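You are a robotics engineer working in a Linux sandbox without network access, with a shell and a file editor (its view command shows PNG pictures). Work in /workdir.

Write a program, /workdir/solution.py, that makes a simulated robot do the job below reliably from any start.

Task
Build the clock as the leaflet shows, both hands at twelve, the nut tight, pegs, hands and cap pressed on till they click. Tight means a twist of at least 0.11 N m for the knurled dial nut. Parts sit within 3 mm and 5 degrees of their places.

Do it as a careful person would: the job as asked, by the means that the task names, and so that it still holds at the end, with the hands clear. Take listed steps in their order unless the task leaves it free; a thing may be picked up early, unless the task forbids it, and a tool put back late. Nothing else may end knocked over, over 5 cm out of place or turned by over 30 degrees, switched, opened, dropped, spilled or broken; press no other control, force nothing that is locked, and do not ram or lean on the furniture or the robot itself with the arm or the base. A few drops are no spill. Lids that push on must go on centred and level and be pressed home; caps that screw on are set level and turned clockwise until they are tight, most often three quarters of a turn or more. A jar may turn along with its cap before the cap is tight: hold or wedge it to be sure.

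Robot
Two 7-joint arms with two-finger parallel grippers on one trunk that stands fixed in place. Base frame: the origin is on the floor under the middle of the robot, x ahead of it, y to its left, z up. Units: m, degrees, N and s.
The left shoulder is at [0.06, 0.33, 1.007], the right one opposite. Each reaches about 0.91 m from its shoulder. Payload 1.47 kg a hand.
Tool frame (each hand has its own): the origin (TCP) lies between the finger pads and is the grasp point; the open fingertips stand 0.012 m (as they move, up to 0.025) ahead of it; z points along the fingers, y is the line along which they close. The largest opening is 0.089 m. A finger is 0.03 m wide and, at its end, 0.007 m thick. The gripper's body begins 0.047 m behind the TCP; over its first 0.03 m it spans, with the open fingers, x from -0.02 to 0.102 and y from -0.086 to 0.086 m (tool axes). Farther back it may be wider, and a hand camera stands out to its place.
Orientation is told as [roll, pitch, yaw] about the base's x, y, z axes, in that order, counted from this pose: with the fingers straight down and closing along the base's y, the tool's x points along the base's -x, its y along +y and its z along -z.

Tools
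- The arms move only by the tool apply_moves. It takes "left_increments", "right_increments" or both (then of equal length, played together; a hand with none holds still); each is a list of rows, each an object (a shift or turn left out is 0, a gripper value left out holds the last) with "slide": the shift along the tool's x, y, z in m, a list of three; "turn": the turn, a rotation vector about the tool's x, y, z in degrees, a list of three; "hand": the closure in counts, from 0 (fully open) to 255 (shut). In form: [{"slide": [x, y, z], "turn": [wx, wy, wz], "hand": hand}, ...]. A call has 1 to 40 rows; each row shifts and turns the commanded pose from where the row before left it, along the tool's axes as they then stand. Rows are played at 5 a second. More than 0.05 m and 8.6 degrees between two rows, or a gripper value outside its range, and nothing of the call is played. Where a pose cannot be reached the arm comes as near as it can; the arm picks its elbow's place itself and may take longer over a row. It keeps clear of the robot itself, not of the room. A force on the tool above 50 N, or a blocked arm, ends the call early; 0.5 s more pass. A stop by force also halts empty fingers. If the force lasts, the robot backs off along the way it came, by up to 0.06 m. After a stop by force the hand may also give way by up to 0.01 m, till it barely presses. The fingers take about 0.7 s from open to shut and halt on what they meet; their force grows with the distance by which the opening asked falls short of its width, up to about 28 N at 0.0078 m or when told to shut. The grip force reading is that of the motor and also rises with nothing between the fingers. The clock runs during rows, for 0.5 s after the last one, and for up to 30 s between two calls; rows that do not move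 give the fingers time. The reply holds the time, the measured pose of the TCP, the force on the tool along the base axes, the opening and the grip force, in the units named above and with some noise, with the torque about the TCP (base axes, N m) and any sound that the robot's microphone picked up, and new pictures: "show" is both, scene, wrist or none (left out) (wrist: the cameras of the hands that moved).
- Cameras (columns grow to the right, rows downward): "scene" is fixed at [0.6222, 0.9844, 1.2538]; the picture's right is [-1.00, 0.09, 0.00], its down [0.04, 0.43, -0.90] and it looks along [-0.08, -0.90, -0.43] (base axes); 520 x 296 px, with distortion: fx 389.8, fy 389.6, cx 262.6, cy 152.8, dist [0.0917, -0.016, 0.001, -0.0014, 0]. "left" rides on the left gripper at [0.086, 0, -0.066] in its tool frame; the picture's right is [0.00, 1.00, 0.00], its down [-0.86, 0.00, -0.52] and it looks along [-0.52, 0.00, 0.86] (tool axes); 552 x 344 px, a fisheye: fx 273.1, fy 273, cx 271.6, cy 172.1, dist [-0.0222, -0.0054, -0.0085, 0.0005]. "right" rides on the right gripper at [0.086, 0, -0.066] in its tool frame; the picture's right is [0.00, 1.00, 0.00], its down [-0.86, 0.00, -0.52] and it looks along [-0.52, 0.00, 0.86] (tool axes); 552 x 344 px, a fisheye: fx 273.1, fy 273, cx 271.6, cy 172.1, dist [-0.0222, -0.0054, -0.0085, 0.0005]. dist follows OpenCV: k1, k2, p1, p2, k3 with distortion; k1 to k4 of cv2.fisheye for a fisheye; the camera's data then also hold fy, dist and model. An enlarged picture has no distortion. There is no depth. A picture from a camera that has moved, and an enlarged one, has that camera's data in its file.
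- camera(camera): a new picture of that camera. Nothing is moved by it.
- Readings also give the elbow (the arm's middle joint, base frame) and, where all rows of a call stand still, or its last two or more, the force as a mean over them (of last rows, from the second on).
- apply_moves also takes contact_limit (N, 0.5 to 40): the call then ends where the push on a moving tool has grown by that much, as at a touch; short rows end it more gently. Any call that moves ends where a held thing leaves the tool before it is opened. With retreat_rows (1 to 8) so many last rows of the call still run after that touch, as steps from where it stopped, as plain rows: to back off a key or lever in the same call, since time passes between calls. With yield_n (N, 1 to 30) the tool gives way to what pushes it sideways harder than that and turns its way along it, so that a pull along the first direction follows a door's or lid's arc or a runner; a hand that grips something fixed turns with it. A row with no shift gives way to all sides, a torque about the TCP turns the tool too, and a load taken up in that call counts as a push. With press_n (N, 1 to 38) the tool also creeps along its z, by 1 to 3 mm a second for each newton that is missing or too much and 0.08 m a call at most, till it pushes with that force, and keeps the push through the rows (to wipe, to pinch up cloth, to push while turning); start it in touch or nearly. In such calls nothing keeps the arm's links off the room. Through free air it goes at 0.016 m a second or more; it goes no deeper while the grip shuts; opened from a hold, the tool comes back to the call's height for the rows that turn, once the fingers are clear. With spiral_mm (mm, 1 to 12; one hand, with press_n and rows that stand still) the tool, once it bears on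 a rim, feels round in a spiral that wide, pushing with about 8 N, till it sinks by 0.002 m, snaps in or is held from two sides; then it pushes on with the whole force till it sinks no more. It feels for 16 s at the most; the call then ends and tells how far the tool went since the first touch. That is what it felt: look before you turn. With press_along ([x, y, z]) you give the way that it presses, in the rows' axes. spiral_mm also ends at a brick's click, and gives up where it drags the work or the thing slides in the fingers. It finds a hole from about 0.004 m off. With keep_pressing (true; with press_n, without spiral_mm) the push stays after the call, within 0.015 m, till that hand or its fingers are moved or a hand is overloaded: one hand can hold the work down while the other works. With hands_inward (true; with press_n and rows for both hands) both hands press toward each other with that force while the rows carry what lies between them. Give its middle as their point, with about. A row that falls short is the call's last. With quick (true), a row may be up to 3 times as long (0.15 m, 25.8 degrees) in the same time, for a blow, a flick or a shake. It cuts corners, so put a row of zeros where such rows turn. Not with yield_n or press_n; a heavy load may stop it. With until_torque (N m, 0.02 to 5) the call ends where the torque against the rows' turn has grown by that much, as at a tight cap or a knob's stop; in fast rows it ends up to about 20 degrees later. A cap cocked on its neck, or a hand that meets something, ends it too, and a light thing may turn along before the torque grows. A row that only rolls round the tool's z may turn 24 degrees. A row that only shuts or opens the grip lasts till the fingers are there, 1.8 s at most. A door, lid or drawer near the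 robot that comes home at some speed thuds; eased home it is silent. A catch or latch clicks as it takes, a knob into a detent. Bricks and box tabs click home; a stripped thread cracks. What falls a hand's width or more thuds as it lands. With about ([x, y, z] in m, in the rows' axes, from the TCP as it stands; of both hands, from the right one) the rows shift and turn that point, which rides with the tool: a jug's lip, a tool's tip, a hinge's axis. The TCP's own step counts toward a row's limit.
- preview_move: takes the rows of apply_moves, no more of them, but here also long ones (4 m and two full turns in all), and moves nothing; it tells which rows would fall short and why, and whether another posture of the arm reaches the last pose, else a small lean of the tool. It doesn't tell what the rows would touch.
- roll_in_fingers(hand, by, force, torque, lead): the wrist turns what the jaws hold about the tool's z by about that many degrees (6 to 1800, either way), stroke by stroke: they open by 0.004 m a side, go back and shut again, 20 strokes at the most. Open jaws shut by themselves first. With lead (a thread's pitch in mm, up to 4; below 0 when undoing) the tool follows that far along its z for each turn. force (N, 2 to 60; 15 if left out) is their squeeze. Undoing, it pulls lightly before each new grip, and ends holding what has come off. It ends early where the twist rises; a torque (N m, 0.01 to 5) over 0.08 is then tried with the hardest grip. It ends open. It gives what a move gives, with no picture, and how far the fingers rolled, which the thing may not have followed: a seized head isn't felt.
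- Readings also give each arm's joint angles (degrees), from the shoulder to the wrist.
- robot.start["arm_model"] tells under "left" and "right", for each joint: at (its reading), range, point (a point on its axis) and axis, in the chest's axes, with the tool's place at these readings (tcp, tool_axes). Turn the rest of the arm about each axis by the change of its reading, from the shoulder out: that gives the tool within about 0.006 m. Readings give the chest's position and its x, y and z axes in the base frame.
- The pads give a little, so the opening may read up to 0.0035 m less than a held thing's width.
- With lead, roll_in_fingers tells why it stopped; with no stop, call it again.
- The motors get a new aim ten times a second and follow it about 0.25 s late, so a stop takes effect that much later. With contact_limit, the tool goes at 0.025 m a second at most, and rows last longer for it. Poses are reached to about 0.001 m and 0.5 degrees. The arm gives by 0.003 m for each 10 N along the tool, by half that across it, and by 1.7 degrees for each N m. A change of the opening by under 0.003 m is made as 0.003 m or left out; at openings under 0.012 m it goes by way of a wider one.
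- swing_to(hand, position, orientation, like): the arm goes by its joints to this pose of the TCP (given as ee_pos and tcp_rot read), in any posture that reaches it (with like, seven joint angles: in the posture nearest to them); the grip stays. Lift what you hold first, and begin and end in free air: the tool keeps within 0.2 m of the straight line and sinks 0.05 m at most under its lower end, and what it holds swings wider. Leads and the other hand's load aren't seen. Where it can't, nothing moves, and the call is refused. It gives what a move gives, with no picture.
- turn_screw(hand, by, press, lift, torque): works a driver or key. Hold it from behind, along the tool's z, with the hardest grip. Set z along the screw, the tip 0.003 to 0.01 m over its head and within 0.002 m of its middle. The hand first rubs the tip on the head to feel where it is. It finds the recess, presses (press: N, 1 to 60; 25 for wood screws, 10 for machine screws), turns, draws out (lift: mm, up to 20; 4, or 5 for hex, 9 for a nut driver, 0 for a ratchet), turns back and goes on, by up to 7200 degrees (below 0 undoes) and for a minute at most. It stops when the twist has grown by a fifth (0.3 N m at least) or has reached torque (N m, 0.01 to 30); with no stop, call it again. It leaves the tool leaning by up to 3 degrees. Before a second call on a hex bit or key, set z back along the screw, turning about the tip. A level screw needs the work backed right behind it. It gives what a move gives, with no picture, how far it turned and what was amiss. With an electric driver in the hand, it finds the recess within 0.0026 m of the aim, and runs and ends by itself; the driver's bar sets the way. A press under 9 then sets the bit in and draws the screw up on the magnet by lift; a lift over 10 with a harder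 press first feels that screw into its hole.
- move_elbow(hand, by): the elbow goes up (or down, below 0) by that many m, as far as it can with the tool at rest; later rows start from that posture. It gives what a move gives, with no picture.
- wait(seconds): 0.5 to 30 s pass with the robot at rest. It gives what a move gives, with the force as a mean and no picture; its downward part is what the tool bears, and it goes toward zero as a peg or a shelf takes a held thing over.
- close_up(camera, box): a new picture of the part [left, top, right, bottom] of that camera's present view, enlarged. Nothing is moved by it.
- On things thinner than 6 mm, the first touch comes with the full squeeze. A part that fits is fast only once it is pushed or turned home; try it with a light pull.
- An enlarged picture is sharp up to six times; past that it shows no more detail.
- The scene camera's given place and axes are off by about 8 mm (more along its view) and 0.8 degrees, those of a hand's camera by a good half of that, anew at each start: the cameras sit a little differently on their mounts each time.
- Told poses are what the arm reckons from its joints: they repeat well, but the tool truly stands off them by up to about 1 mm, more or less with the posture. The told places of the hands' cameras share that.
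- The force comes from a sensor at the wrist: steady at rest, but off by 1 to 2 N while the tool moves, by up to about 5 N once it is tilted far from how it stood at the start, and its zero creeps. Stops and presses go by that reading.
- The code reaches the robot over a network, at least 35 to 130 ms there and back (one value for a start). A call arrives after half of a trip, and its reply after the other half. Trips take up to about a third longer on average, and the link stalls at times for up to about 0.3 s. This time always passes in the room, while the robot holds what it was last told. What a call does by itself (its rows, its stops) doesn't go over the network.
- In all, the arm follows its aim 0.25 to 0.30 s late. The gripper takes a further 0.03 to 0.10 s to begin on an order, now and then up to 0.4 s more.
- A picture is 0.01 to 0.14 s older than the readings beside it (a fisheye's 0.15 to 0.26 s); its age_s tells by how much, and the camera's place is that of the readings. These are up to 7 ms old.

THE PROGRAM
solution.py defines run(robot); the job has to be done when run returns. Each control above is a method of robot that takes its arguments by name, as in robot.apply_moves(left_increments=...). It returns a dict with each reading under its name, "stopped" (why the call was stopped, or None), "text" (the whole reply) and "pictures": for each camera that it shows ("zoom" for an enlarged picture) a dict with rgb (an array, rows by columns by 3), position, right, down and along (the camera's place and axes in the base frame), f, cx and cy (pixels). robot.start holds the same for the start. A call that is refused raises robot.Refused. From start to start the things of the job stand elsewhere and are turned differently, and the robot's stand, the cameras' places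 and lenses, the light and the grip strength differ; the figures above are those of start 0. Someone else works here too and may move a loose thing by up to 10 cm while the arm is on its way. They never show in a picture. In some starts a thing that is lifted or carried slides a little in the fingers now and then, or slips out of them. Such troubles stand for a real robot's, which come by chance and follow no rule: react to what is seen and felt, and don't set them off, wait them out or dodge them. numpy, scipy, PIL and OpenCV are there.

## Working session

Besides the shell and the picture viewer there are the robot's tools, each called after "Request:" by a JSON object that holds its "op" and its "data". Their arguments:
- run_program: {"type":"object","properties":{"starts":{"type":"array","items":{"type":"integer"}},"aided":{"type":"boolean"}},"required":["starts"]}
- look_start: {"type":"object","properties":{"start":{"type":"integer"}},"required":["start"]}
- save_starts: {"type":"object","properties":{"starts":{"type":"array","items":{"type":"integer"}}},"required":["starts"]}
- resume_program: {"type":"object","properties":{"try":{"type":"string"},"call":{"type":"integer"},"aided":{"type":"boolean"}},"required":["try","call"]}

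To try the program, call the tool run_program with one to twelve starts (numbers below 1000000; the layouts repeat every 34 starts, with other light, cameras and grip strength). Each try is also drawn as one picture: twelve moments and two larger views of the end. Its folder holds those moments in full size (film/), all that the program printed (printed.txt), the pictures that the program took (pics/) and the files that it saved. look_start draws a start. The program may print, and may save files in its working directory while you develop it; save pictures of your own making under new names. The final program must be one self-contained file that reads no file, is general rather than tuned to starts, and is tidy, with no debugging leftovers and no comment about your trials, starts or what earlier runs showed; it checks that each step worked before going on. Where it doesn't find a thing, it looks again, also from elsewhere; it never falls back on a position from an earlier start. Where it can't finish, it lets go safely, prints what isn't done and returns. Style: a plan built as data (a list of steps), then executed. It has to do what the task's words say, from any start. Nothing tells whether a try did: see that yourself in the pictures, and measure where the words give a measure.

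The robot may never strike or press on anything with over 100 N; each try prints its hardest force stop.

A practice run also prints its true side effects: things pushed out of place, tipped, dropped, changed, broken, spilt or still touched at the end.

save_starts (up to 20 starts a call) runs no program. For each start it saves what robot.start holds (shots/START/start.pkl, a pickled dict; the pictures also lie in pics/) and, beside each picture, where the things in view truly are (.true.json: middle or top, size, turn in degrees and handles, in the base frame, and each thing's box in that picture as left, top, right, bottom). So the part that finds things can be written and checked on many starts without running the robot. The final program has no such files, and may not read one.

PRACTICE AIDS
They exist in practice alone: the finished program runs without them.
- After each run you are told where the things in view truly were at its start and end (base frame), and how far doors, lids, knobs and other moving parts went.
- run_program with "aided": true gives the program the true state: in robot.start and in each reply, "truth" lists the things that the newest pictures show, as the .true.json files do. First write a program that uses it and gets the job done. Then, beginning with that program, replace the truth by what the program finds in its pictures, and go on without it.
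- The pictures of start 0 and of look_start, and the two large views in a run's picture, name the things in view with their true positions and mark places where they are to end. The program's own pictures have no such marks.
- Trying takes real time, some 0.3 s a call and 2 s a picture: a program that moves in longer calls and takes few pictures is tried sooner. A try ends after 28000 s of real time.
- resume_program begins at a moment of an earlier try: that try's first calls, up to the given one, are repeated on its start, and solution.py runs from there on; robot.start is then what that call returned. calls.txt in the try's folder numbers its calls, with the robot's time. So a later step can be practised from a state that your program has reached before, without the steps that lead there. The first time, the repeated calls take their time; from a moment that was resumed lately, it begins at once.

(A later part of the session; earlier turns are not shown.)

View /workdir/v/a.png

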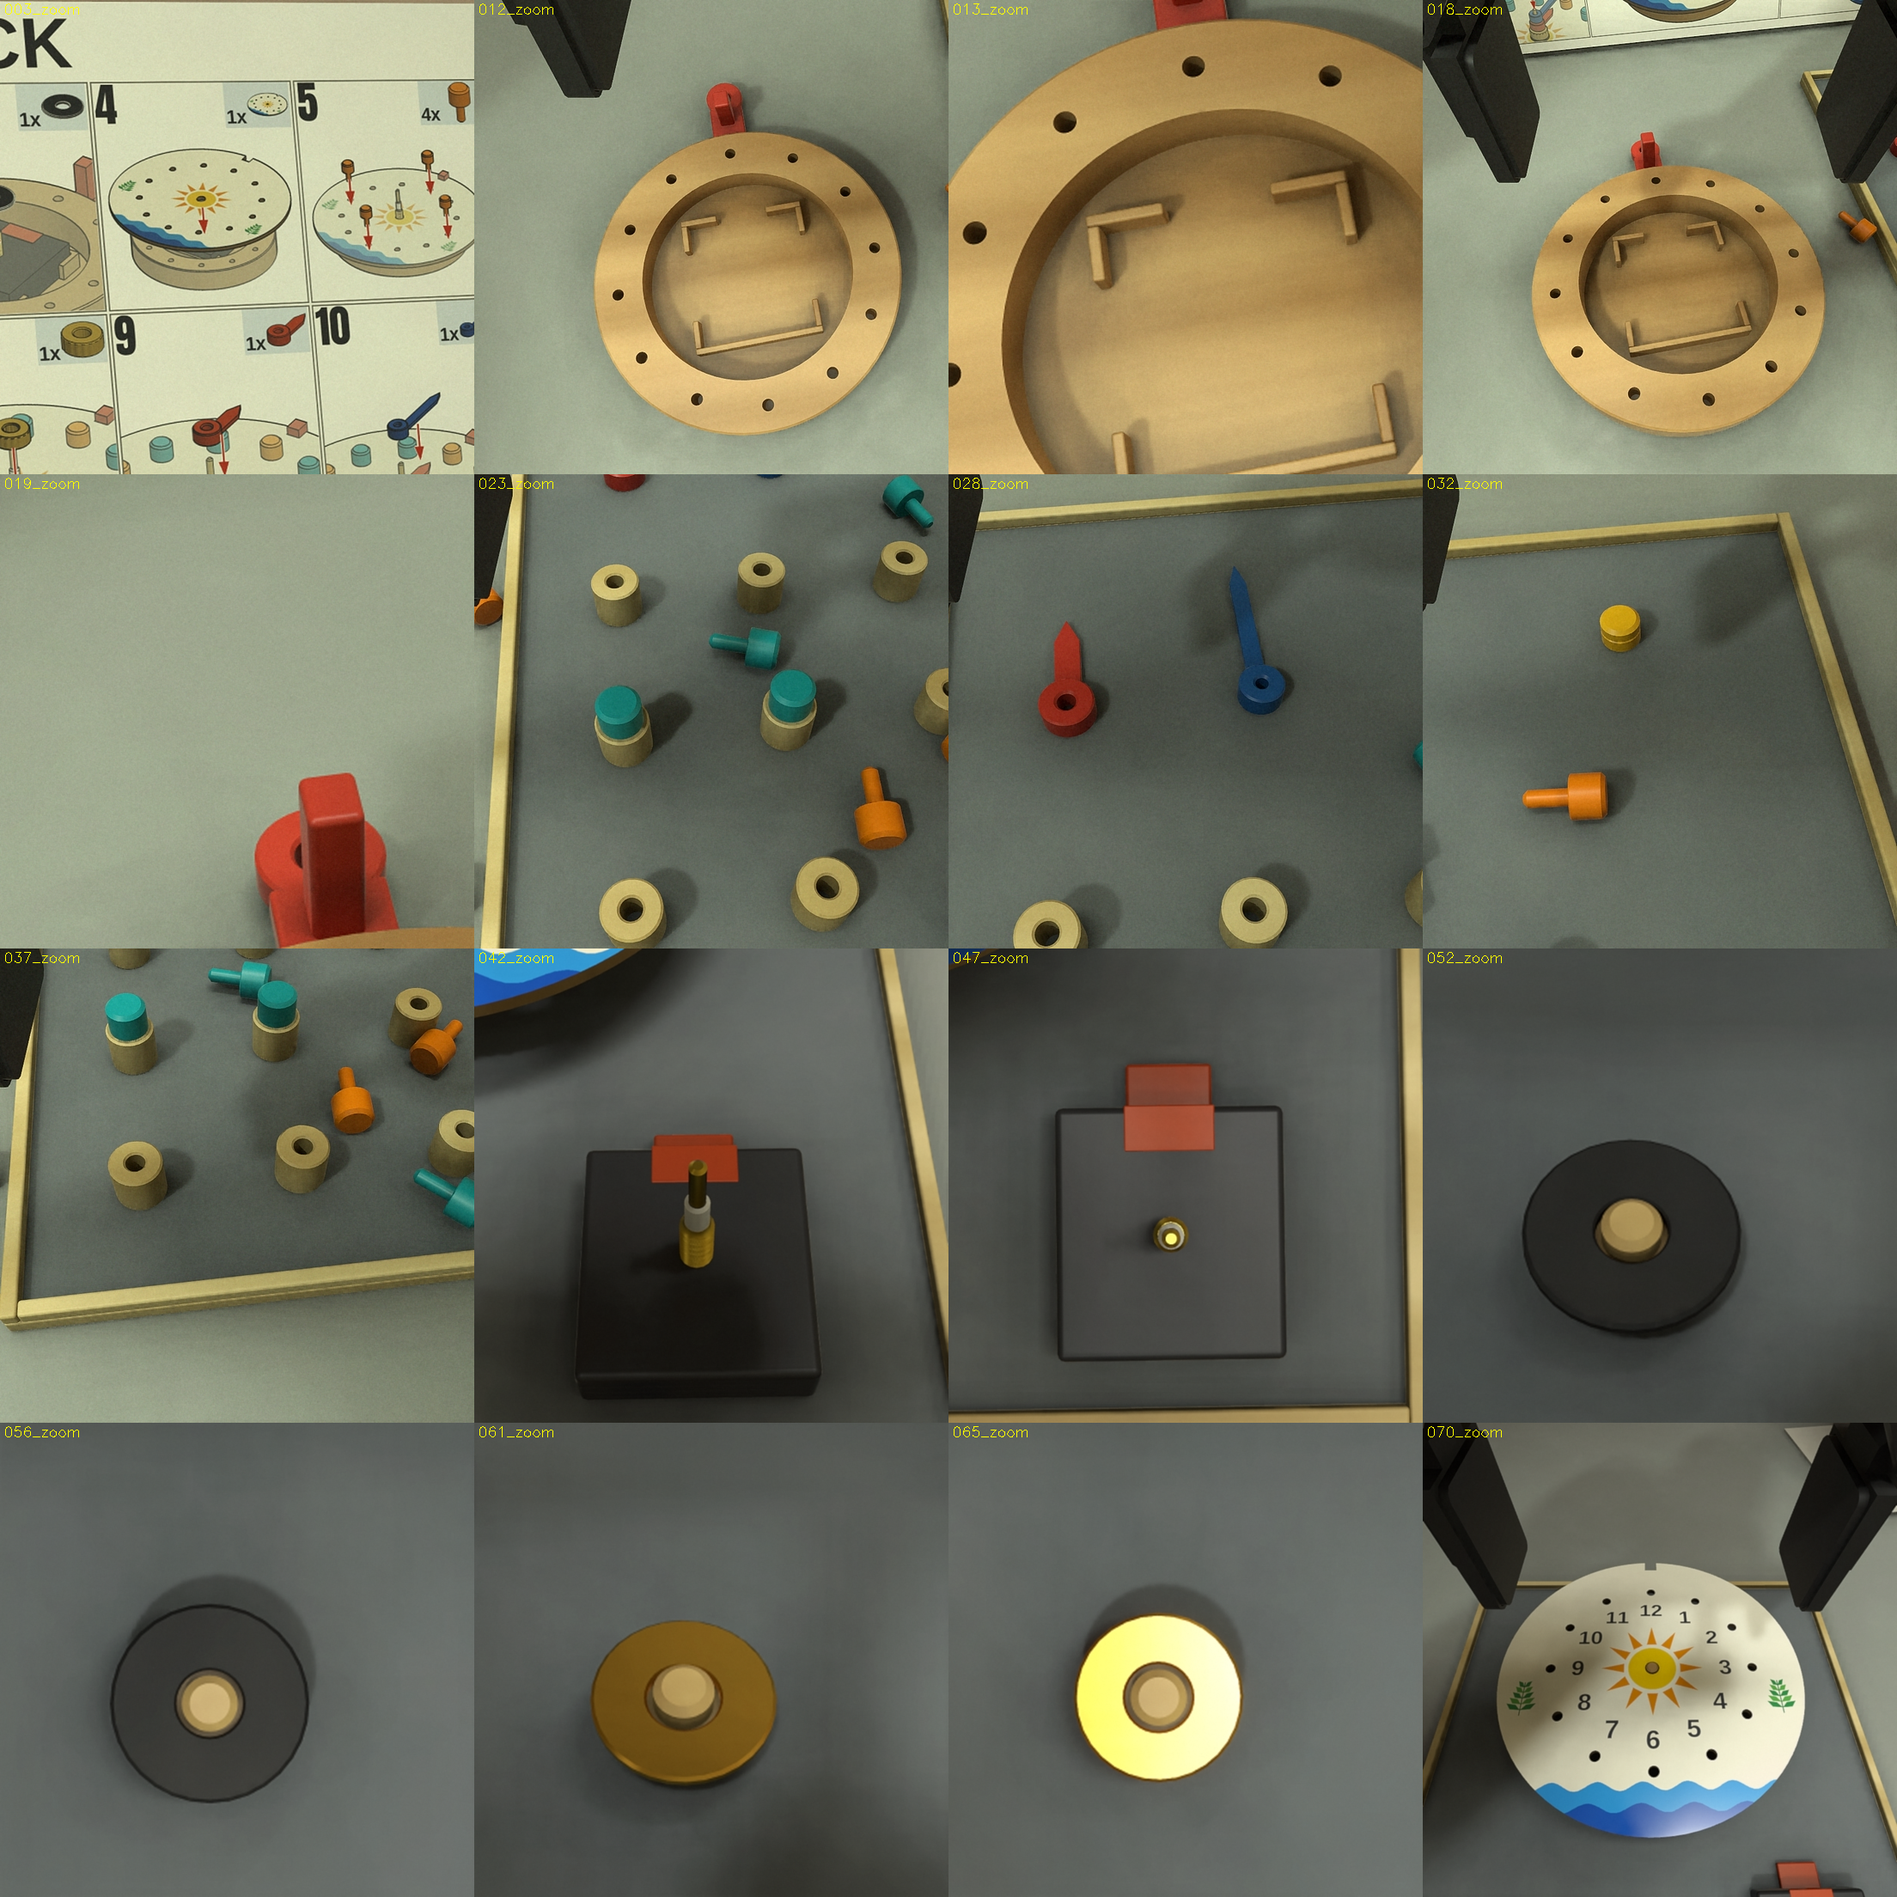

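```bash
cd /workdir && python3 - <<'EOF'
import pickle,json
s=pickle.load(open('shots/0/start.pkl','rb'))
print({k:(v if k not in('pictures','text') else '...') for k,v in s.items()})
print({k:v for k,v in s['pictures']['left'].items() if k!='rgb'})
print(s['text'][:1500])
EOF
head -20 runs/008_start0/calls.txt; cat runs/008_start0/pics/010_zoom.json
```

```text
{'stopped': None, 'text': '...', 'time': 0.0, 'left_ee_pos': [0.3775, 0.1041, 1.0663], 'left_tcp_rot': [0.1, 0.0, 0.0], 'left_force': [0.0, 0.0, 0.0], 'left_moment': [0.0, 0.0, 0.0], 'left_opening': 0.0888, 'left_grasp_force': 0.0, 'left_joint angles': [50.0, -17.8, -12.3, 118.3, -3.9, 79.1, -141.1], 'left_elbow': [0.0429, 0.3681, 1.3021], 'right_ee_pos': [0.392, -0.2465, 1.0847], 'right_tcp_rot': [0.0, 0.0, 0.0], 'right_force': [0.0, 0.0, 0.0], 'right_moment': [0.0, 0.0, 0.0], 'right_opening': 0.0888, 'right_grasp_force': 0.1, 'right_joint angles': [63.9, -34.7, -35.6, 121.8, -19.4, 87.7, -145.8], 'right_elbow': [0.029, -0.462, 1.2722], 'chest position': [0.0, -0.0, 1.0072], 'chest axes': [[1.0, -0.0002, 0.0], [0.0002, 1.0, 0.0], [0.0, 0.0, 1.0]], 'pictures': '...', 'arm_model': {'left': {'at': [50.01, -17.8, -12.35, 118.32, -3.87, 79.14, -141.07], 'range': [[-175.0, 175.0], [-116.0, 118.0], [-175.0, 175.0], [-3.0, 181.0], [-175.0, 175.0], [-95.0, 178.0], [-175.0, 175.0]], 'point': [[0.06, 0.33, 0.0], [0.06, 0.33, 0.0], [0.0024, 0.3986, 0.279], [0.0424, 0.3684, 0.2947], [0.3186, 0.1518, 0.3059], [0.3186, 0.1518, 0.3059], [0.3777, 0.1041, 0.2089]], 'axis': [[0.0, 0.0, -1.0], [0.7662, 0.6426, 0.0], [0.1964, -0.2342, -0.9521], [0.6176, 0.7838, -0.0654], [-0.7636, 0.6175, 0.1888], [0.6289, 0.7775, 0.0009], [-0.0002, -0.0009, 1.0]], 'slides': [False, False, False, False, False, False, False], 'tcp': [0.3777, 0.1042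, 0.0591], 'tool_axes': [[-1.0, 0.0006, -0.0002], [0.0006, 1.0, 0.0009], [0.0002, 0.0009, -1.0]]}, 'right': {'at': [63.85, -34.71, -35.56, 121.83, -19.37, 87.71, -145.75], 'range': [[-175.0, 175.0], [-116.0, 118.0], [-175.0, 175.0], [-3.0, 181.0], [-175.0, 175.0], [-95.0, 178.0], [-175.0, 175.0]], 'point': [[0.06, -0.33, 0.0], [0.06, -0.33, 0.0], [-0.0135, -0.4798, 0.2409], [0.0294, -0.4617, 0.2652], [0.3292, -0.2888, 0.3245], [0.3292, -0.2888, 0.3245], [0.3921, -0.2461, 0.2275]], 'axis': [[0.0, 0.0, 1.0], [-0.8977, 0.4407, 0.0], [-0.2509, -0.5111, 0.8221], [-0.5196, 0.7877, 0.3311], [0.8263, 0.5619, -0.0401], [-0.5623, 0.8269, -0.0003], [0.0, -0.0003, -1.0]], 'slides': [False, False, False, False, False, False, False], 'tcp': [0.3921, -0.2462, 0.0777], 'tool_axes': [[-1.0, 0.0005, 0.0], [0.0005, 1.0, -0.0003], [0.0, -0.0003, -1.0]]}}}
{'position': array([0.2927, 0.1059, 1.1321]), 'right': array([9.0e-04, 1.0e+00, 1.5e-03]), 'down': array([ 0.8559, -0.0016,  0.5171]), 'along': array([ 0.5171,  0.0009, -0.8559]), 'f': 273.1, 'cx': 271.6, 'cy': 172.1, 'fy': 273.0, 'dist': array([-0.0222, -0.0054, -0.0085,  0.0005]), 'model': 'fisheye', 'age_s': 0.174}
time: 0.0
left_ee_pos: [0.3775, 0.1041, 1.0663]
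left_tcp_rot: [0.1, 0.0, 0.0]
left_force: [0.0, 0.0, 0.0]
left_moment: [0.0, 0.0, 0.0]
left_opening: 0.0888
left_grasp_force: 0.0
left_joint angles: [50.0, -17.8, -12.3, 118.3, -3.9, 79.1, -141.1]
left_elbow: [0.0429, 0.3681, 1.3021]
right_ee_pos: [0.392, -0.2465, 1.0847]
right_tcp_rot: [0.0, 0.0, 0.0]
right_force: [0.0, 0.0, 0.0]
right_moment: [0.0, 0.0, 0.0]
right_opening: 0.0888
right_grasp_force: 0.1
right_joint angles: [63.9, -34.7, -35.6, 121.8, -19.4, 87.7, -145.8]
right_elbow: [0.029, -0.462, 1.2722]
chest position: [0.0, -0.0, 1.0072]
chest axes: [[1.0, -0.0002, 0.0], [0.0002, 1.0, 0.0], [0.0, 0.0, 1.0]]
1 3.5 s swing_to
2 7.4 s swing_to
3 8.5 s wait
4 9.6 s wait
5 10.7 s wait
6 11.8 s wait
7 11.9 s camera
8 12.0 s camera
9 12.1 s close_up
10 12.2 s close_up
11 12.3 s close_up
12 12.4 s close_up
13 12.5 s close_up
14 15.2 s apply_moves
15 16.8 s wait
16 16.9 s camera
17 17.0 s close_up
18 18.8 s apply_moves
19 20.4 s wait
20 20.4 s close_up
{"position": [0.552, -0.2494, 1.1171], "right": [0.0032, -1.0, 0.0001], "down": [-0.9941, -0.0032, 0.1089], "along": [-0.1089, -0.0004, -0.9941], "f": 758.5, "cx": 494.8, "cy": 496.5, "age_s": 0.212}
```

```bash
mkdir -p /workdir/src && cd /workdir && cat > src/a_core.py <<'EOF'
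"""Builds the toy clock of the leaflet with two arms and their hand cameras."""
import cv2
import numpy as np
from scipy.ndimage import map_coordinates
from scipy.optimize import least_squares
from scipy.spatial.transform import Rotation

MM = 0.001
UP = np.array([0.0, 0.0, 1.0])
FINGERS_DOWN = np.diag([-1.0, 1.0, -1.0])
WIDEST = 0.0888


class Trouble(Exception):
    """Something did not work out; the step may be tried again."""


# ---------------------------------------------------------------- geometry

def unit(v):
    v = np.asarray(v, float)
    return v / np.linalg.norm(v)


def spin(axis, degrees):
    return Rotation.from_rotvec(unit(axis) * np.radians(degrees)).as_matrix()


def level(heading):
    """The horizontal unit vector with this heading."""
    return np.array([np.cos(np.radians(heading)), np.sin(np.radians(heading)), 0.0])


def heading_of(v):
    return np.degrees(np.arctan2(v[1], v[0]))


def wrap(degrees, period=360.0):
    return (degrees + period / 2) % period - period / 2


def angle_between(a, b):
    return np.degrees(np.arccos(np.clip(unit(a) @ unit(b), -1, 1)))


def lean(heading, tilt):
    """Tool axes with the camera's side toward the heading and the fingers leaning that way."""
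    return spin(UP, heading + 180) @ spin([0, 1, 0], tilt) @ FINGERS_DOWN


def axes_about(z, x=(1.0, 0.0, 0.0)):
    """Axes with the given z, and x as near as can be to the given one."""
    z = unit(z)
    y = np.cross(z, x)
    y = unit(y if np.linalg.norm(y) > 1e-6 else np.cross(z, [0.0, 1.0, 0.0]))
    return np.column_stack([np.cross(y, z), y, z])


def circle(radius, height=0.0, count=36):
    a = np.arange(count) * 2 * np.pi / count
    return np.column_stack([radius * np.cos(a), radius * np.sin(a), np.full(count, height)])


class Pose:
    """A place and three axes."""

    def __init__(self, p=(0.0, 0.0, 0.0), R=None):
        self.p = np.array(p, float)
        self.R = np.eye(3) if R is None else np.array(R, float)

    def __call__(self, points):
        return self.p + np.asarray(points, float) @ self.R.T

    def __matmul__(self, other):
        return Pose(self(other.p), self.R @ other.R)

    def __add__(self, shift):
        return Pose(self.p + shift, self.R)

    def local(self, points):
        return (np.asarray(points, float) - self.p) @ self.R

    def inverse(self):
        return Pose(-self.p @ self.R, self.R.T)

    def nudged(self, change):
        """Shifted and turned along its own axes by six numbers (m, rad)."""
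        return self @ Pose(change[:3], Rotation.from_rotvec(change[3:6]).as_matrix())

    def turned(self, axis, degrees, about):
        R = spin(axis, degrees)
        return Pose(about + R @ (self.p - about), R @ self.R)

    def turn_to(self, other):
        """The rotation vector (degrees, own axes) that leads to the other pose."""
        return Rotation.from_matrix(self.R.T @ other.R).as_rotvec(degrees=True)


def tip_reach(opening):
    """How far the fingertips stand ahead of the TCP: they swing on 55 mm links."""
    return np.sqrt(0.055 ** 2 - (opening / 2 - 0.009) ** 2) - 0.0299


# ---------------------------------------------------------------- pictures

def told_pose(picture):
    axes = np.column_stack([picture["right"], picture["down"], picture["along"]])
    return Pose(picture["position"], Rotation.from_matrix(axes).as_matrix())


class View:
    """An enlarged picture and the place of its camera."""

    def __init__(self, picture, pose):
        self.rgb = np.asarray(picture["rgb"], np.float32)
        self.f = picture["f"]
        self.c = np.array([picture["cx"], picture["cy"]], float)
        self.pose = pose

    def pixels(self, points, pose=None):
        d = (pose or self.pose).local(points)
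        return self.c + self.f * d[..., :2] / np.maximum(d[..., 2:], 1e-3)

    def rays(self, pixels):
        d = (np.asarray(pixels, float) - self.c) / self.f
        return np.concatenate([d, np.ones_like(d[..., :1])], axis=-1) @ self.pose.R.T

    def on_plane(self, pixels, point, normal=UP):
        d = self.rays(pixels)
        return self.pose.p + d * ((point - self.pose.p) @ normal / (d @ normal))[..., None]

    def shows(self, pixels, margin=2):
        far = np.array(self.rgb.shape[1::-1]) - 1 - margin
        return np.all((pixels >= margin) & (pixels <= far), axis=-1)

    def scale_at(self, point):
        """Pixels per metre at a point."""
        return self.f / self.pose.local(point)[2]


class Chart:
    """A view redrawn on a plane: columns run along the plane's x, rows along its y."""

    def __init__(self, view, plane, half, pitch):
        self.plane, self.pitch = plane, pitch
        self.middle = int(round(half / pitch))
        cells = np.arange(2 * self.middle + 1)
        source = view.pixels(self.points(np.stack(np.meshgrid(cells, cells), axis=-1)))
        self.valid = view.shows(source)
        self.rgb = cv2.remap(view.rgb, source.astype(np.float32), None, cv2.INTER_LINEAR,
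                             borderMode=cv2.BORDER_REPLICATE)

    def points(self, cells):
        flat = (np.asarray(cells, float) - self.middle) * self.pitch
        return self.plane.p + flat @ self.plane.R[:, :2].T

    def cells(self, points):
        return self.plane.local(points)[..., :2] / self.pitch + self.middle

    def blurred(self, field, size):
        return cv2.GaussianBlur(field, (0, 0), size / self.pitch)


def sample(field, pixels):
    return map_coordinates(field, [pixels[..., 1], pixels[..., 0]], order=1, mode="nearest")


def falling_edges(field, pixels, normals, reach):
    """Where the field falls most steeply along each normal: the offsets and the slopes."""
    steps = np.arange(-reach - 1, reach + 1.01, 0.5)
    profile = sample(field, pixels[:, None] + steps[None, :, None] * normals[:, None])
    slope = profile[:, :-2] - profile[:, 2:]
    best = np.argmax(slope[:, 1:-1] * (1 - 0.3 * (steps[2:-2] / reach) ** 2), axis=1) + 1
    a, b, c = (slope[np.arange(len(best)), best + k] for k in (-1, 0, 1))
    between = np.clip(0.5 * (a - c) / np.minimum(a - 2 * b + c, -1e-9), -1, 1)
    return steps[best + 1] + 0.5 * between, b


def peaks(field, above, apart):
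    """Local maxima, the highest first, as (column, row)."""
    size = 2 * int(apart) + 1
    top = (field > above) & (field >= cv2.dilate(field, np.ones((size, size), np.uint8)))
    rows, columns = np.nonzero(top)
    return np.column_stack([columns, rows])[np.argsort(-field[rows, columns])].astype(float)


# ---------------------------------------------------------------- the arms

class Linkage:
    """The joints of one arm, to choose a posture with the elbow up."""

    def __init__(self, start, side):
        model, chest = start["arm_model"][side], np.array(start["chest position"])
        self.zero, self.limits = np.radians(model["at"]), np.radians(model["range"])
        self.points = np.array(model["point"]) + chest
        self.axes = np.array([unit(axis) for axis in model["axis"]])
        self.tool = Pose(model["tcp"] + chest, np.array(model["tool_axes"]).T)
        self.sense = np.array([-1, 1, -1, 1, -1, 1, -1]) if side == "left" else np.ones(7)

    def forward(self, joints):
        moved, points, axes = Pose(), [], []
        for point, axis, angle in zip(self.points, self.axes, joints - self.zero):
            points.append(moved(point))
            axes.append(moved.R @ axis)
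            R = moved.R @ cv2.Rodrigues(axis * angle)[0]
            moved = Pose(points[-1] - R @ point, R)
        return moved @ self.tool, np.array(points), np.array(axes)

    def solve(self, goal, joints):
        for count in range(50):
            tool, points, axes = self.forward(joints)
            miss = np.r_[goal.p - tool.p, 0.3 * cv2.Rodrigues(goal.R @ tool.R.T)[0].ravel()]
            jacobian = np.vstack([np.cross(axes, tool.p - points).T, 0.3 * axes.T])
            inverse = jacobian.T @ np.linalg.inv(jacobian @ jacobian.T + 1e-4 * np.eye(6))
            step = inverse @ miss
            if count < 35:
                step -= 0.5 * joints[2] * (np.eye(7) - inverse @ jacobian)[:, 2]
            step *= min(1.0, 0.3 / max(np.abs(step).max(), 1e-9))
            joints = np.clip(joints + step, self.limits[:, 0] + 0.03, self.limits[:, 1] - 0.03)
            if np.abs(step).max() < 1e-3:
                break
        return joints, np.linalg.norm(miss)

    def posture(self, goal):
        bearing = heading_of(goal.p - self.points[0])
        wrist = np.radians(wrap(bearing - heading_of(np.cross(UP, goal.R[:, 1])) + 180))
        options = []
        for roll, bend in ((0, 1.0), (1.3, 0.8), (-1.3, 0.8), (0, -0.3)):
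            seed = np.array([np.radians(bearing), 0.5, 0, 1.4, roll, bend,
                             np.clip(wrist - roll, -2.9, 2.9)])
            joints, miss = self.solve(goal, seed * self.sense)
            options.append((1000 * miss + 0.3 * abs(joints[4]) + abs(joints[2]), joints))
        return np.degrees(min(options, key=lambda option: option[0])[1])


class Arm:
    """One arm with its gripper and its camera."""

    def __init__(self, robot, side):
        self.robot, self.side = robot, side
        self.linkage = Linkage(robot.start, side)
        self.shoulder = self.linkage.points[0]
        self.read(robot.start)
        self.goal = self.pose
        self.lens = {key: robot.start["pictures"][side][key] for key in ("f", "cx", "cy", "dist")}
        self.frame_size = np.array(robot.start["pictures"][side]["rgb"].shape[1::-1])
        self.told_mounts = [self.pose.inverse() @ told_pose(robot.start["pictures"][side])]
        self.mount_error = np.zeros(6)

    def read(self, reply):
        if self.side + "_ee_pos" in reply:
            get = lambda name: np.array(reply[f"{self.side}_{name}"], float)
            turn = Rotation.from_euler("xyz", get("tcp_rot"), degrees=True).as_matrix()
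            self.pose = Pose(get("ee_pos"), turn @ FINGERS_DOWN)
            self.force, self.moment = get("force"), get("moment")
            self.opening, self.joints = float(get("opening")), get("joint angles")
        return reply

    # -- reach

    def stretch(self, pose):
        """The distance from the shoulder to the wrist; the straight arm measures 0.649 m."""
        z = pose.R[:, 2]
        d = pose.p - 0.247 * z - self.shoulder
        return np.hypot(d @ z, np.linalg.norm(d - (d @ z) * z) - 0.076)

    def reaches(self, pose):
        return 0.25 < self.stretch(pose) < 0.632

    def bearing(self, point):
        return heading_of(point - self.shoulder)

    # -- motion

    def swing(self, pose):
        """Goes by the joints, into a posture with the elbow up."""
        angles = Rotation.from_matrix(pose.R @ FINGERS_DOWN).as_euler("xyz", degrees=True)
        self.read(self.robot.swing_to(hand=self.side, position=pose.p.tolist(),
                                      orientation=angles.tolist(),
                                      like=self.linkage.posture(pose).tolist()))
        self.goal = pose

    def rows(self, poses, step, sweep):
        rows, last = [], self.goal
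        for pose in poses:
            shift, turn = pose.p - last.p, last.turn_to(pose)
            count = int(max(1, np.ceil(np.linalg.norm(shift) / step),
                            np.ceil(np.linalg.norm(turn) / sweep)))
            axes = last.R
            for _ in range(count):
                rows.append({"slide": (shift @ axes / count).tolist(), "turn": (turn / count).tolist()})
                axes = axes @ Rotation.from_rotvec(turn / count, degrees=True).as_matrix()
            last = pose
        return rows

    def play(self, rows, **options):
        for first in range(0, len(rows), 40):
            reply = self.read(self.robot.apply_moves(
                **{self.side + "_increments": rows[first:first + 40]}, **options))
            if reply["stopped"]:
                break
        return reply

    def move(self, *poses, step=0.04, sweep=8.0, opening=None, rest=1, **options):
        """Goes through the poses in straight lines and returns the reply."""
        rows = self.rows(poses, step, sweep) + [{"slide": [0, 0, 0]} for _ in range(rest)]
        if opening is not None:
            rows[0]["hand"] = self.counts(opening)
        reply = self.play(rows, **options)
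        arrived = np.linalg.norm(self.pose.p - poses[-1].p) < 0.004 and not reply["stopped"]
        self.goal = poses[-1] if arrived else self.pose
        return reply

    def settle(self, pose, within=0.15 * MM, tries=4):
        """Corrects the command until the measured pose is the wanted one."""
        for _ in range(tries):
            if (np.linalg.norm(pose.p - self.pose.p) < within
                    and np.linalg.norm(self.pose.turn_to(pose)) < 0.3):
                break
            self.move(Pose(self.goal.p + pose.p - self.pose.p, pose.R @ self.pose.R.T @ self.goal.R),
                      step=0.005)

    @staticmethod
    def counts(opening):
        return int(np.clip(round(255 * (1 - opening / WIDEST)), 0, 255))

    def jaws(self, opening):
        return self.play([{"hand": self.counts(opening)}, {"slide": [0, 0, 0]}])

    # -- sight

    @property
    def told_mount(self):
        return Pose(np.mean([mount.p for mount in self.told_mounts], axis=0),
                    Rotation.from_matrix([mount.R for mount in self.told_mounts]).mean().as_matrix())

    @property
    def mount(self):
        """The camera's place on the tool."""
        return self.told_mount.nudged(self.mount_error)

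    def picture(self, point, radius):
        """An enlarged picture of a ball about a point that is given in the tool's frame."""
        d = self.mount.local(point)
        off_axis = np.arctan2(np.hypot(d[0], d[1]), d[2])
        bent = off_axis * (1 + np.polyval(np.r_[self.lens["dist"][::-1], 0], off_axis ** 2))
        middle = [self.lens["cx"], self.lens["cy"]] + self.lens["f"] * bent * unit(d[:2] + 1e-9)
        half = np.clip(self.lens["f"] * np.arctan2(radius, np.linalg.norm(d)), 40, 171)
        middle = np.clip(middle, half, self.frame_size - half)
        reply = self.robot.close_up(camera=self.side, box=np.r_[middle - half, middle + half].tolist())
        return reply["pictures"]["zoom"]

    def view(self, point, radius):
        picture = self.picture(self.pose.local(point), radius)
        return View(picture, told_pose(picture).nudged(self.mount_error))

    def hand_view(self, point, radius):
        """Like view, with the point and the result in the tool's frame."""
        return View(self.picture(point, radius), self.mount)

    def aim(self, point, distance, heading, tilt=25.0, above=10.0):
        """A pose that shows the point from this distance, so many degrees above the camera's axis."""
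        R, mount = lean(heading, tilt), self.mount
        sight = mount.R @ spin([1, 0, 0], above) @ UP
        return Pose(point - R @ (mount.p + distance * sight), R)
EOF
cat > src/b_calib.py <<'EOF'


# ---------------------------------------------------------------- holes

def brightness(rgb):
    return np.log(rgb.mean(axis=-1) + 15.0)


def dark_holes(chart, radius):
    """The middles of round dark spots of about this radius on an even, lighter ground."""
    light = chart.blurred(brightness(chart.rgb), 0.25 * MM)
    depth = chart.blurred(light, 2.0 * radius) - chart.blurred(light, 0.5 * radius)
    spokes = circle(1.0, count=24)[:, :2]
    size, found = radius / chart.pitch, []
    for middle in peaks(depth * chart.valid, 0.15, size)[:150]:
        around = middle + 1.6 * size * spokes
        ground = sample(light, around)
        if not sample(chart.valid, around).all() or np.percentile(ground, 15) - sample(light, middle[None]) < 0.3:
            continue
        plain, width = -np.exp(light), size
        for _ in range(2):
            offsets, _ = falling_edges(plain, middle + width * spokes, spokes, 0.5 * size)
            terms, kept = np.column_stack([spokes, np.ones(len(spokes))]), np.ones(len(spokes), bool)
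            for _ in range(3):
                change = np.linalg.lstsq(terms[kept], offsets[kept], rcond=None)[0]
                misfit = np.abs(offsets - terms @ change)
                kept = misfit <= np.percentile(misfit, 75)
            middle, width = middle + change[:2], width + change[2]
        if 0.7 < width / size < 1.35 and np.median(misfit) < 0.08 * size:
            found.append(middle)
    return chart.points(np.reshape(found, (-1, 2)))


def ring_places(ring):
    """The twelve places of a ring given as x, y, z, radius and heading of the first place."""
    return ring[:3] + ring[3] * np.array([level(ring[4] - 30 * hour) for hour in range(12)])


def rings_among(holes, least=9):
    """Level rings of twelve places, of about the clock's size, on which enough of the holes lie."""
    flat, rings = holes[:, 0] + 1j * holes[:, 1], []
    hours = np.exp(2j * np.pi * np.arange(12) / 12)
    for a in flat:
        for b in flat[(abs(flat - a) > 0.024) & (abs(flat - a) < 0.042)]:
            spoke = (b - a) / (hours[1] - 1)
            middle = a - spoke
            if any(abs(middle - complex(*ring[:2])) < 0.02 for ring in rings):
                continue
            for slack in (0.006, 0.003):
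                gaps = abs((middle + spoke * hours)[:, None] - flat)
                seen = gaps.min(axis=1) < slack
                if seen.sum() < least:
                    break
                terms = np.column_stack([np.ones(seen.sum()), hours[seen]])
                middle, spoke = np.linalg.lstsq(terms, flat[gaps.argmin(axis=1)[seen]], rcond=None)[0]
            else:
                rings.append(np.array([middle.real, middle.imag, holes[0, 2], abs(spoke),
                                       np.degrees(np.angle(spoke))]))
    return rings


def match(places, holes, slack):
    """Pairs of places and holes that lie near each other: their two lists of indices."""
    if not len(holes):
        return np.zeros(0, int), np.zeros(0, int)
    gaps = np.linalg.norm(places[:, None] - holes, axis=2)
    near = np.nonzero(gaps.min(axis=1) < slack)[0]
    return near, gaps.argmin(axis=1)[near]


# ---------------------------------------------------------------- calibration

# Straight stretches of a finger's outline: tool x, distance from the pad, distance from the tip.
FINGER_EDGES = MM * np.array([[[-14.62, -0.05, -28.0], [-14.62, -0.05, -8.0]],
                              [[-9.0, -0.06, -1.44], [9.0, -0.06, -1.44]],
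                              [[15.55, 3.0, -2.24], [15.55, 6.2, -2.24]],
                              [[15.86, 6.89, -11.0], [15.86, 6.89, -6.0]]])


def on_finger(points, opening, sign):
    return (points + [0.0, opening / 2, tip_reach(opening)]) * [1, sign, 1]


def finger_marks(view, opening, reach):
    """Pixels on the fingers' straight edges: (finger, edge, pixels) for each edge that is seen."""
    dark = -cv2.GaussianBlur(view.rgb.mean(axis=2), (0, 0), 0.8)
    marks = []
    for sign in (-1, 1):
        inside = view.pixels(on_finger(MM * np.array([0.0, 4.0, -12.0]), opening, sign))
        for edge in FINGER_EDGES:
            pixels = view.pixels(on_finger(np.linspace(*edge, 8), opening, sign))
            if not view.shows(pixels, 12).all():
                continue
            normal = unit((pixels[-1] - pixels[0]) @ [[0, 1], [-1, 0]])
            normal *= np.sign(normal @ (pixels.mean(axis=0) - inside))
            offsets, slopes = falling_edges(dark, pixels, np.tile(normal, (8, 1)), reach)
            pixels = pixels + offsets[:, None] * normal
            good = (slopes > 10) & (sample(dark, pixels - 4 * normal) > -70)
            marks.append((sign, edge, pixels[good]))
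    return marks


def solve_mount(arm, ring, sightings, finger_views):
    """Fits the camera's error on its mount, and the ring, to the holes and the fingers seen."""
    told_mount = arm.told_mount

    def misfits(x, marks):
        error, places = x[5:11], ring_places(x[:5])
        parts = [(view.pixels(places[hours], told.nudged(error)) - pixels).ravel() / 2
                 for view, told, hours, pixels in sightings]
        parts.append(error / np.repeat([6 * MM, 0.008], 3))
        for (view, opening), change, seen in zip(finger_views, x[11:], marks):
            parts.append([change / (0.03 * MM if opening > WIDEST - MM else 0.3 * MM)])
            for sign, edge, pixels in seen:
                a, b = view.pixels(on_finger(edge, opening + change, sign), told_mount.nudged(error))
                parts.append((pixels - a) @ unit((b - a) @ [[0, 1], [-1, 0]]))
        return np.concatenate(parts)

    x, marks = np.r_[ring, arm.mount_error, np.zeros(len(finger_views))], [[] for _ in finger_views]
    steps = np.r_[[MM] * 4, 1.0, [MM] * (len(x) - 5)]
    for reach in (2.5 * MM, 1.0 * MM, 0.4 * MM, None):
        x = least_squares(misfits, x, x_scale=steps, loss="soft_l1", args=(marks,)).x
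        if reach:
            for view, _ in finger_views:
                view.pose = told_mount.nudged(x[5:11])
            marks = [finger_marks(view, opening + change, reach * view.f / 0.11)
                     for (view, opening), change in zip(finger_views, x[11:])]
    count = sum(len(pixels) for seen in marks for _, _, pixels in seen)
    return x[:5], x[5:11], count, np.percentile(np.abs(misfits(x, marks)), 80)


def calibrate(arm, ring):
    """Finds how the camera sits on the hand, and returns the case's ring of holes."""
    bearing, sightings, finger_views = arm.bearing(ring[:3]), [], []
    for shift, distance, swing, tilt in ((0.0, 0.30, 0, 25), (0.05, 0.26, 0, 25), (-0.05, 0.26, 0, 25),
                                         (0.0, 0.26, 30, 35), (0.0, 0.26, -30, 35), (0.0, 0.20, 0, 25)):
        arm.move(arm.aim(ring[:3] + shift * level(bearing + 90), distance, bearing + swing, tilt), rest=3)
        picture = arm.picture(arm.pose.local(ring[:3]), 0.085)
        told = told_pose(picture)
        arm.told_mounts.append(arm.pose.inverse() @ told)
        view = View(picture, told.nudged(arm.mount_error))
        holes = dark_holes(Chart(view, Pose(ring[:3]), 0.11, 0.3 * MM), 0.042 * ring[3])
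        for seen in rings_among(holes, 7)[:1]:
            seen[4] = ring[4] + wrap(seen[4] - ring[4], 30)
            hours, found = match(ring_places(seen), holes, 2 * MM)
            sightings.append((view, told, hours, view.pixels(holes[found])))
    for opening, sides, radius in ((0.014, [0], 0.025), (0.044, [0], 0.04), (WIDEST, [-1, 1], 0.03)):
        arm.jaws(opening)
        for side in sides:
            middle = [0.0, side * opening / 2, tip_reach(opening) - 0.008]
            finger_views.append((arm.hand_view(middle, radius), arm.opening))
    if len(sightings) < 4:
        raise Trouble("the case's holes are not seen well enough")
    ring, error, marks, misfit = solve_mount(arm, ring, sightings, finger_views)
    if marks < 80 or misfit > 1.0:
        raise Trouble("the camera's place on the hand is unsure")
    arm.mount_error = error
    return ring
EOF
cat > dev/t1.py <<'EOF'
# offline check of hole finder and mount solver
import pickle,sys,time
exec(open('src/a_core.py').read()); exec(open('src/b_calib.py').read())
np.set_printoptions(precision=2,suppress=True,linewidth=160)
C=pickle.load(open('dev/cal4.pkl','rb'))
class Rb: pass
for s in (0,2,4,6,7,8,10,13):
    L=pickle.load(open(f'runs/008_start{s}/log.pkl','rb')); rb=Rb(); rb.start=pickle.load(open(f'shots/{s}/start.pkl','rb'))
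    for side in ('left','right'):
        t=time.time(); arm=Arm(rb,side); ring=C[s,side][:5].copy(); ring[4]=np.degrees(ring[4]); ring[2]=0.76; S=[];F=[]; n=[]
        for e in L:
            if e['side']!=side or 'pose' not in e: continue
            arm.read(e['pose'])
            if e['tag']=='case':
                told=told_pose(e['pic']); arm.told_mounts.append(arm.pose.inverse()@told); view=View(e['pic'],told)
                holes = dark_holes(Chart(view, Pose(ring[:3]), 0.11, 0.3 * MM), 0.042 * ring[3])
                for seen in rings_among(holes, 7)[:1]:
                    seen[4] = ring[4] + wrap(seen[4] - ring[4], 30)
                    hours, found = match(ring_places(seen), holes, 2 * MM)
                    S.append((view, told, hours, view.pixels(holes[found]))); n.append((len(holes),len(hours)))
            if e['tag']=='finger': F.append((View(e['pic'],arm.mount),arm.opening))
        ring,err,cnt,mis=solve_mount(arm,ring,S,F)
        print(s,side,n,(ring[:4]-C[s,side][:4])*1000,(err[:3]-C[s,side][5:8])*1000,np.degrees(err[3:]-C[s,side][8:11]),cnt,'%.2f'%mis,'%.1fs'%(time.time()-t))
EOF
python3 dev/t1.py
```

```text
0 left [(12, 11), (12, 11), (12, 11), (13, 12), (10, 10), (13, 12), (12, 12)] [0.05 0.   0.   0.01] [-0.08 -0.07 -0.04] [-0.01  0.01 -0.02] 163 0.24 0.8s
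0 right [(8, 8), (8, 8), (7, 7), (9, 9), (9, 9), (7, 7), (10, 9)] [ 0.08  0.01  0.03 -0.02] [ 0.01 -0.08  0.05] [ 0. -0.  0.] 188 0.22 0.8s
2 left [(9, 9), (10, 9), (10, 10), (11, 10), (8, 8), (8, 8), (10, 10)] [ 0.06 -0.17  0.05 -0.  ] [ 0.14  0.01 -0.05] [ 0.03 -0.    0.  ] 165 0.34 0.9s
2 right [(10, 10), (10, 10), (10, 10), (10, 10), (9, 9), (10, 9), (11, 11)] [-0.01 -0.03 -0.   -0.01] [0.02 0.03 0.04] [0.01 0.   0.01] 182 0.21 0.8s
4 left [(10, 10), (11, 10), (10, 10), (10, 10), (10, 10), (11, 11), (11, 11)] [-0.   -0.03  0.07  0.03] [ 0.04 -0.02 -0.19] [-0.  0.  0.] 147 0.27 0.8s
4 right [(10, 10), (10, 10), (11, 9), (11, 11), (11, 11), (9, 9), (11, 11)] [ 0.01 -0.02  0.03 -0.01] [-0.01 -0.12 -0.  ] [-0.02  0.01  0.01] 184 0.36 0.8s
6 left [] [     0.    -5898.87 -20579.15  24165.06] [-0.26  0.    0.18] [ 0.    0.13 -0.01] 165 0.22 0.8s
6 right [(7, 7), (7, 7), (7, 7), (11, 9), (8, 8), (7, 7), (9, 9)] [ 0.02  0.03 -0.05 -0.04] [-0.06  0.08  0.15] [ 0.03  0.01 -0.01] 173 0.29 0.8s
7 left [(9, 9), (9, 9), (8, 8), (9, 9), (9, 9), (11, 9), (9, 9)] [-0.03  0.01  0.08 -0.01] [ 0.02  0.12 -0.  ] [ 0.02 -0.    0.  ] 154 0.28 0.8s
7 right [(12, 12), (12, 12), (12, 12), (12, 12), (12, 12), (12, 12), (12, 12)] [ 0.01 -0.02 -0.02 -0.01] [ 0.07 -0.01  0.05] [ 0.   -0.01 -0.02] 184 0.20 0.8s
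8 left [(12, 11), (11, 11), (11, 11), (12, 11), (10, 10), (13, 11), (13, 12)] [-0.02 -0.03 -0.   -0.  ] [-0.03  0.18  0.05] [ 0.04  0.02 -0.01] 163 0.23 0.8s
8 right [(10, 10), (11, 10), (11, 10), (12, 12), (12, 12), (10, 10), (13, 12)] [0.02 0.02 0.08 0.02] [-0.02  0.05 -0.17] [0.02 0.   0.  ] 162 0.25 0.8s
10 left [] [   0.    -31.65 -131.96  325.09] [-0.43 -0.18  0.41] [-0.07  0.23 -0.01] 107 0.30 0.9s
10 right [(12, 12), (12, 12), (12, 12), (12, 12), (14, 12), (12, 12), (12, 12)] [-0.08 -0.02 -0.12 -0.01] [-0.06  0.08  0.16] [0.   0.01 0.03] 189 0.40 0.8s
13 left [(11, 11), (11, 11), (12, 11), (12, 12), (10, 10), (12, 12), (12, 12)] [ 0.09  0.01 -0.07 -0.01] [-0.01 -0.    0.13] [ 0.02 -0.01 -0.02] 177 0.22 0.8s
13 right [(8, 8), (11, 8), (11, 8), (9, 9), (10, 9), (9, 9)] [-0.17  0.14 -0.18  0.05] [ 0.03  0.06 -0.  ] [ 0.   -0.05  0.  ] 189 0.22 0.8s
```

```bash
cd /workdir && cat > dev/t2.py <<'EOF'
import pickle,sys,time
exec(open('src/a_core.py').read()); exec(open('src/b_calib.py').read())
C=pickle.load(open('dev/cal4.pkl','rb')); ims=[]
for s,side in ((6,'left'),(10,'left'),(0,'right'),(13,'right')):
    L=pickle.load(open(f'runs/008_start{s}/log.pkl','rb'))
    e=[e for e in L if e['side']==side and e['tag']=='case'][3]
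    ring=C[s,side][:5].copy()
    ch=Chart(View(e['pic'],told_pose(e['pic'])),Pose(ring[:3]),0.08,0.2*MM)
    im=ch.rgb[...,::-1].astype(np.uint8).copy()
    for u in ch.cells(dark_holes(ch,0.042*ring[3])): cv2.circle(im,tuple(u.astype(int).tolist()),22,(0,255,0),1)
    ims.append(im)
cv2.imwrite('v/a.png',np.vstack([np.hstack(ims[:2]),np.hstack(ims[2:])]))
EOF
python3 dev/t2.py
```

```text
(no output)
```

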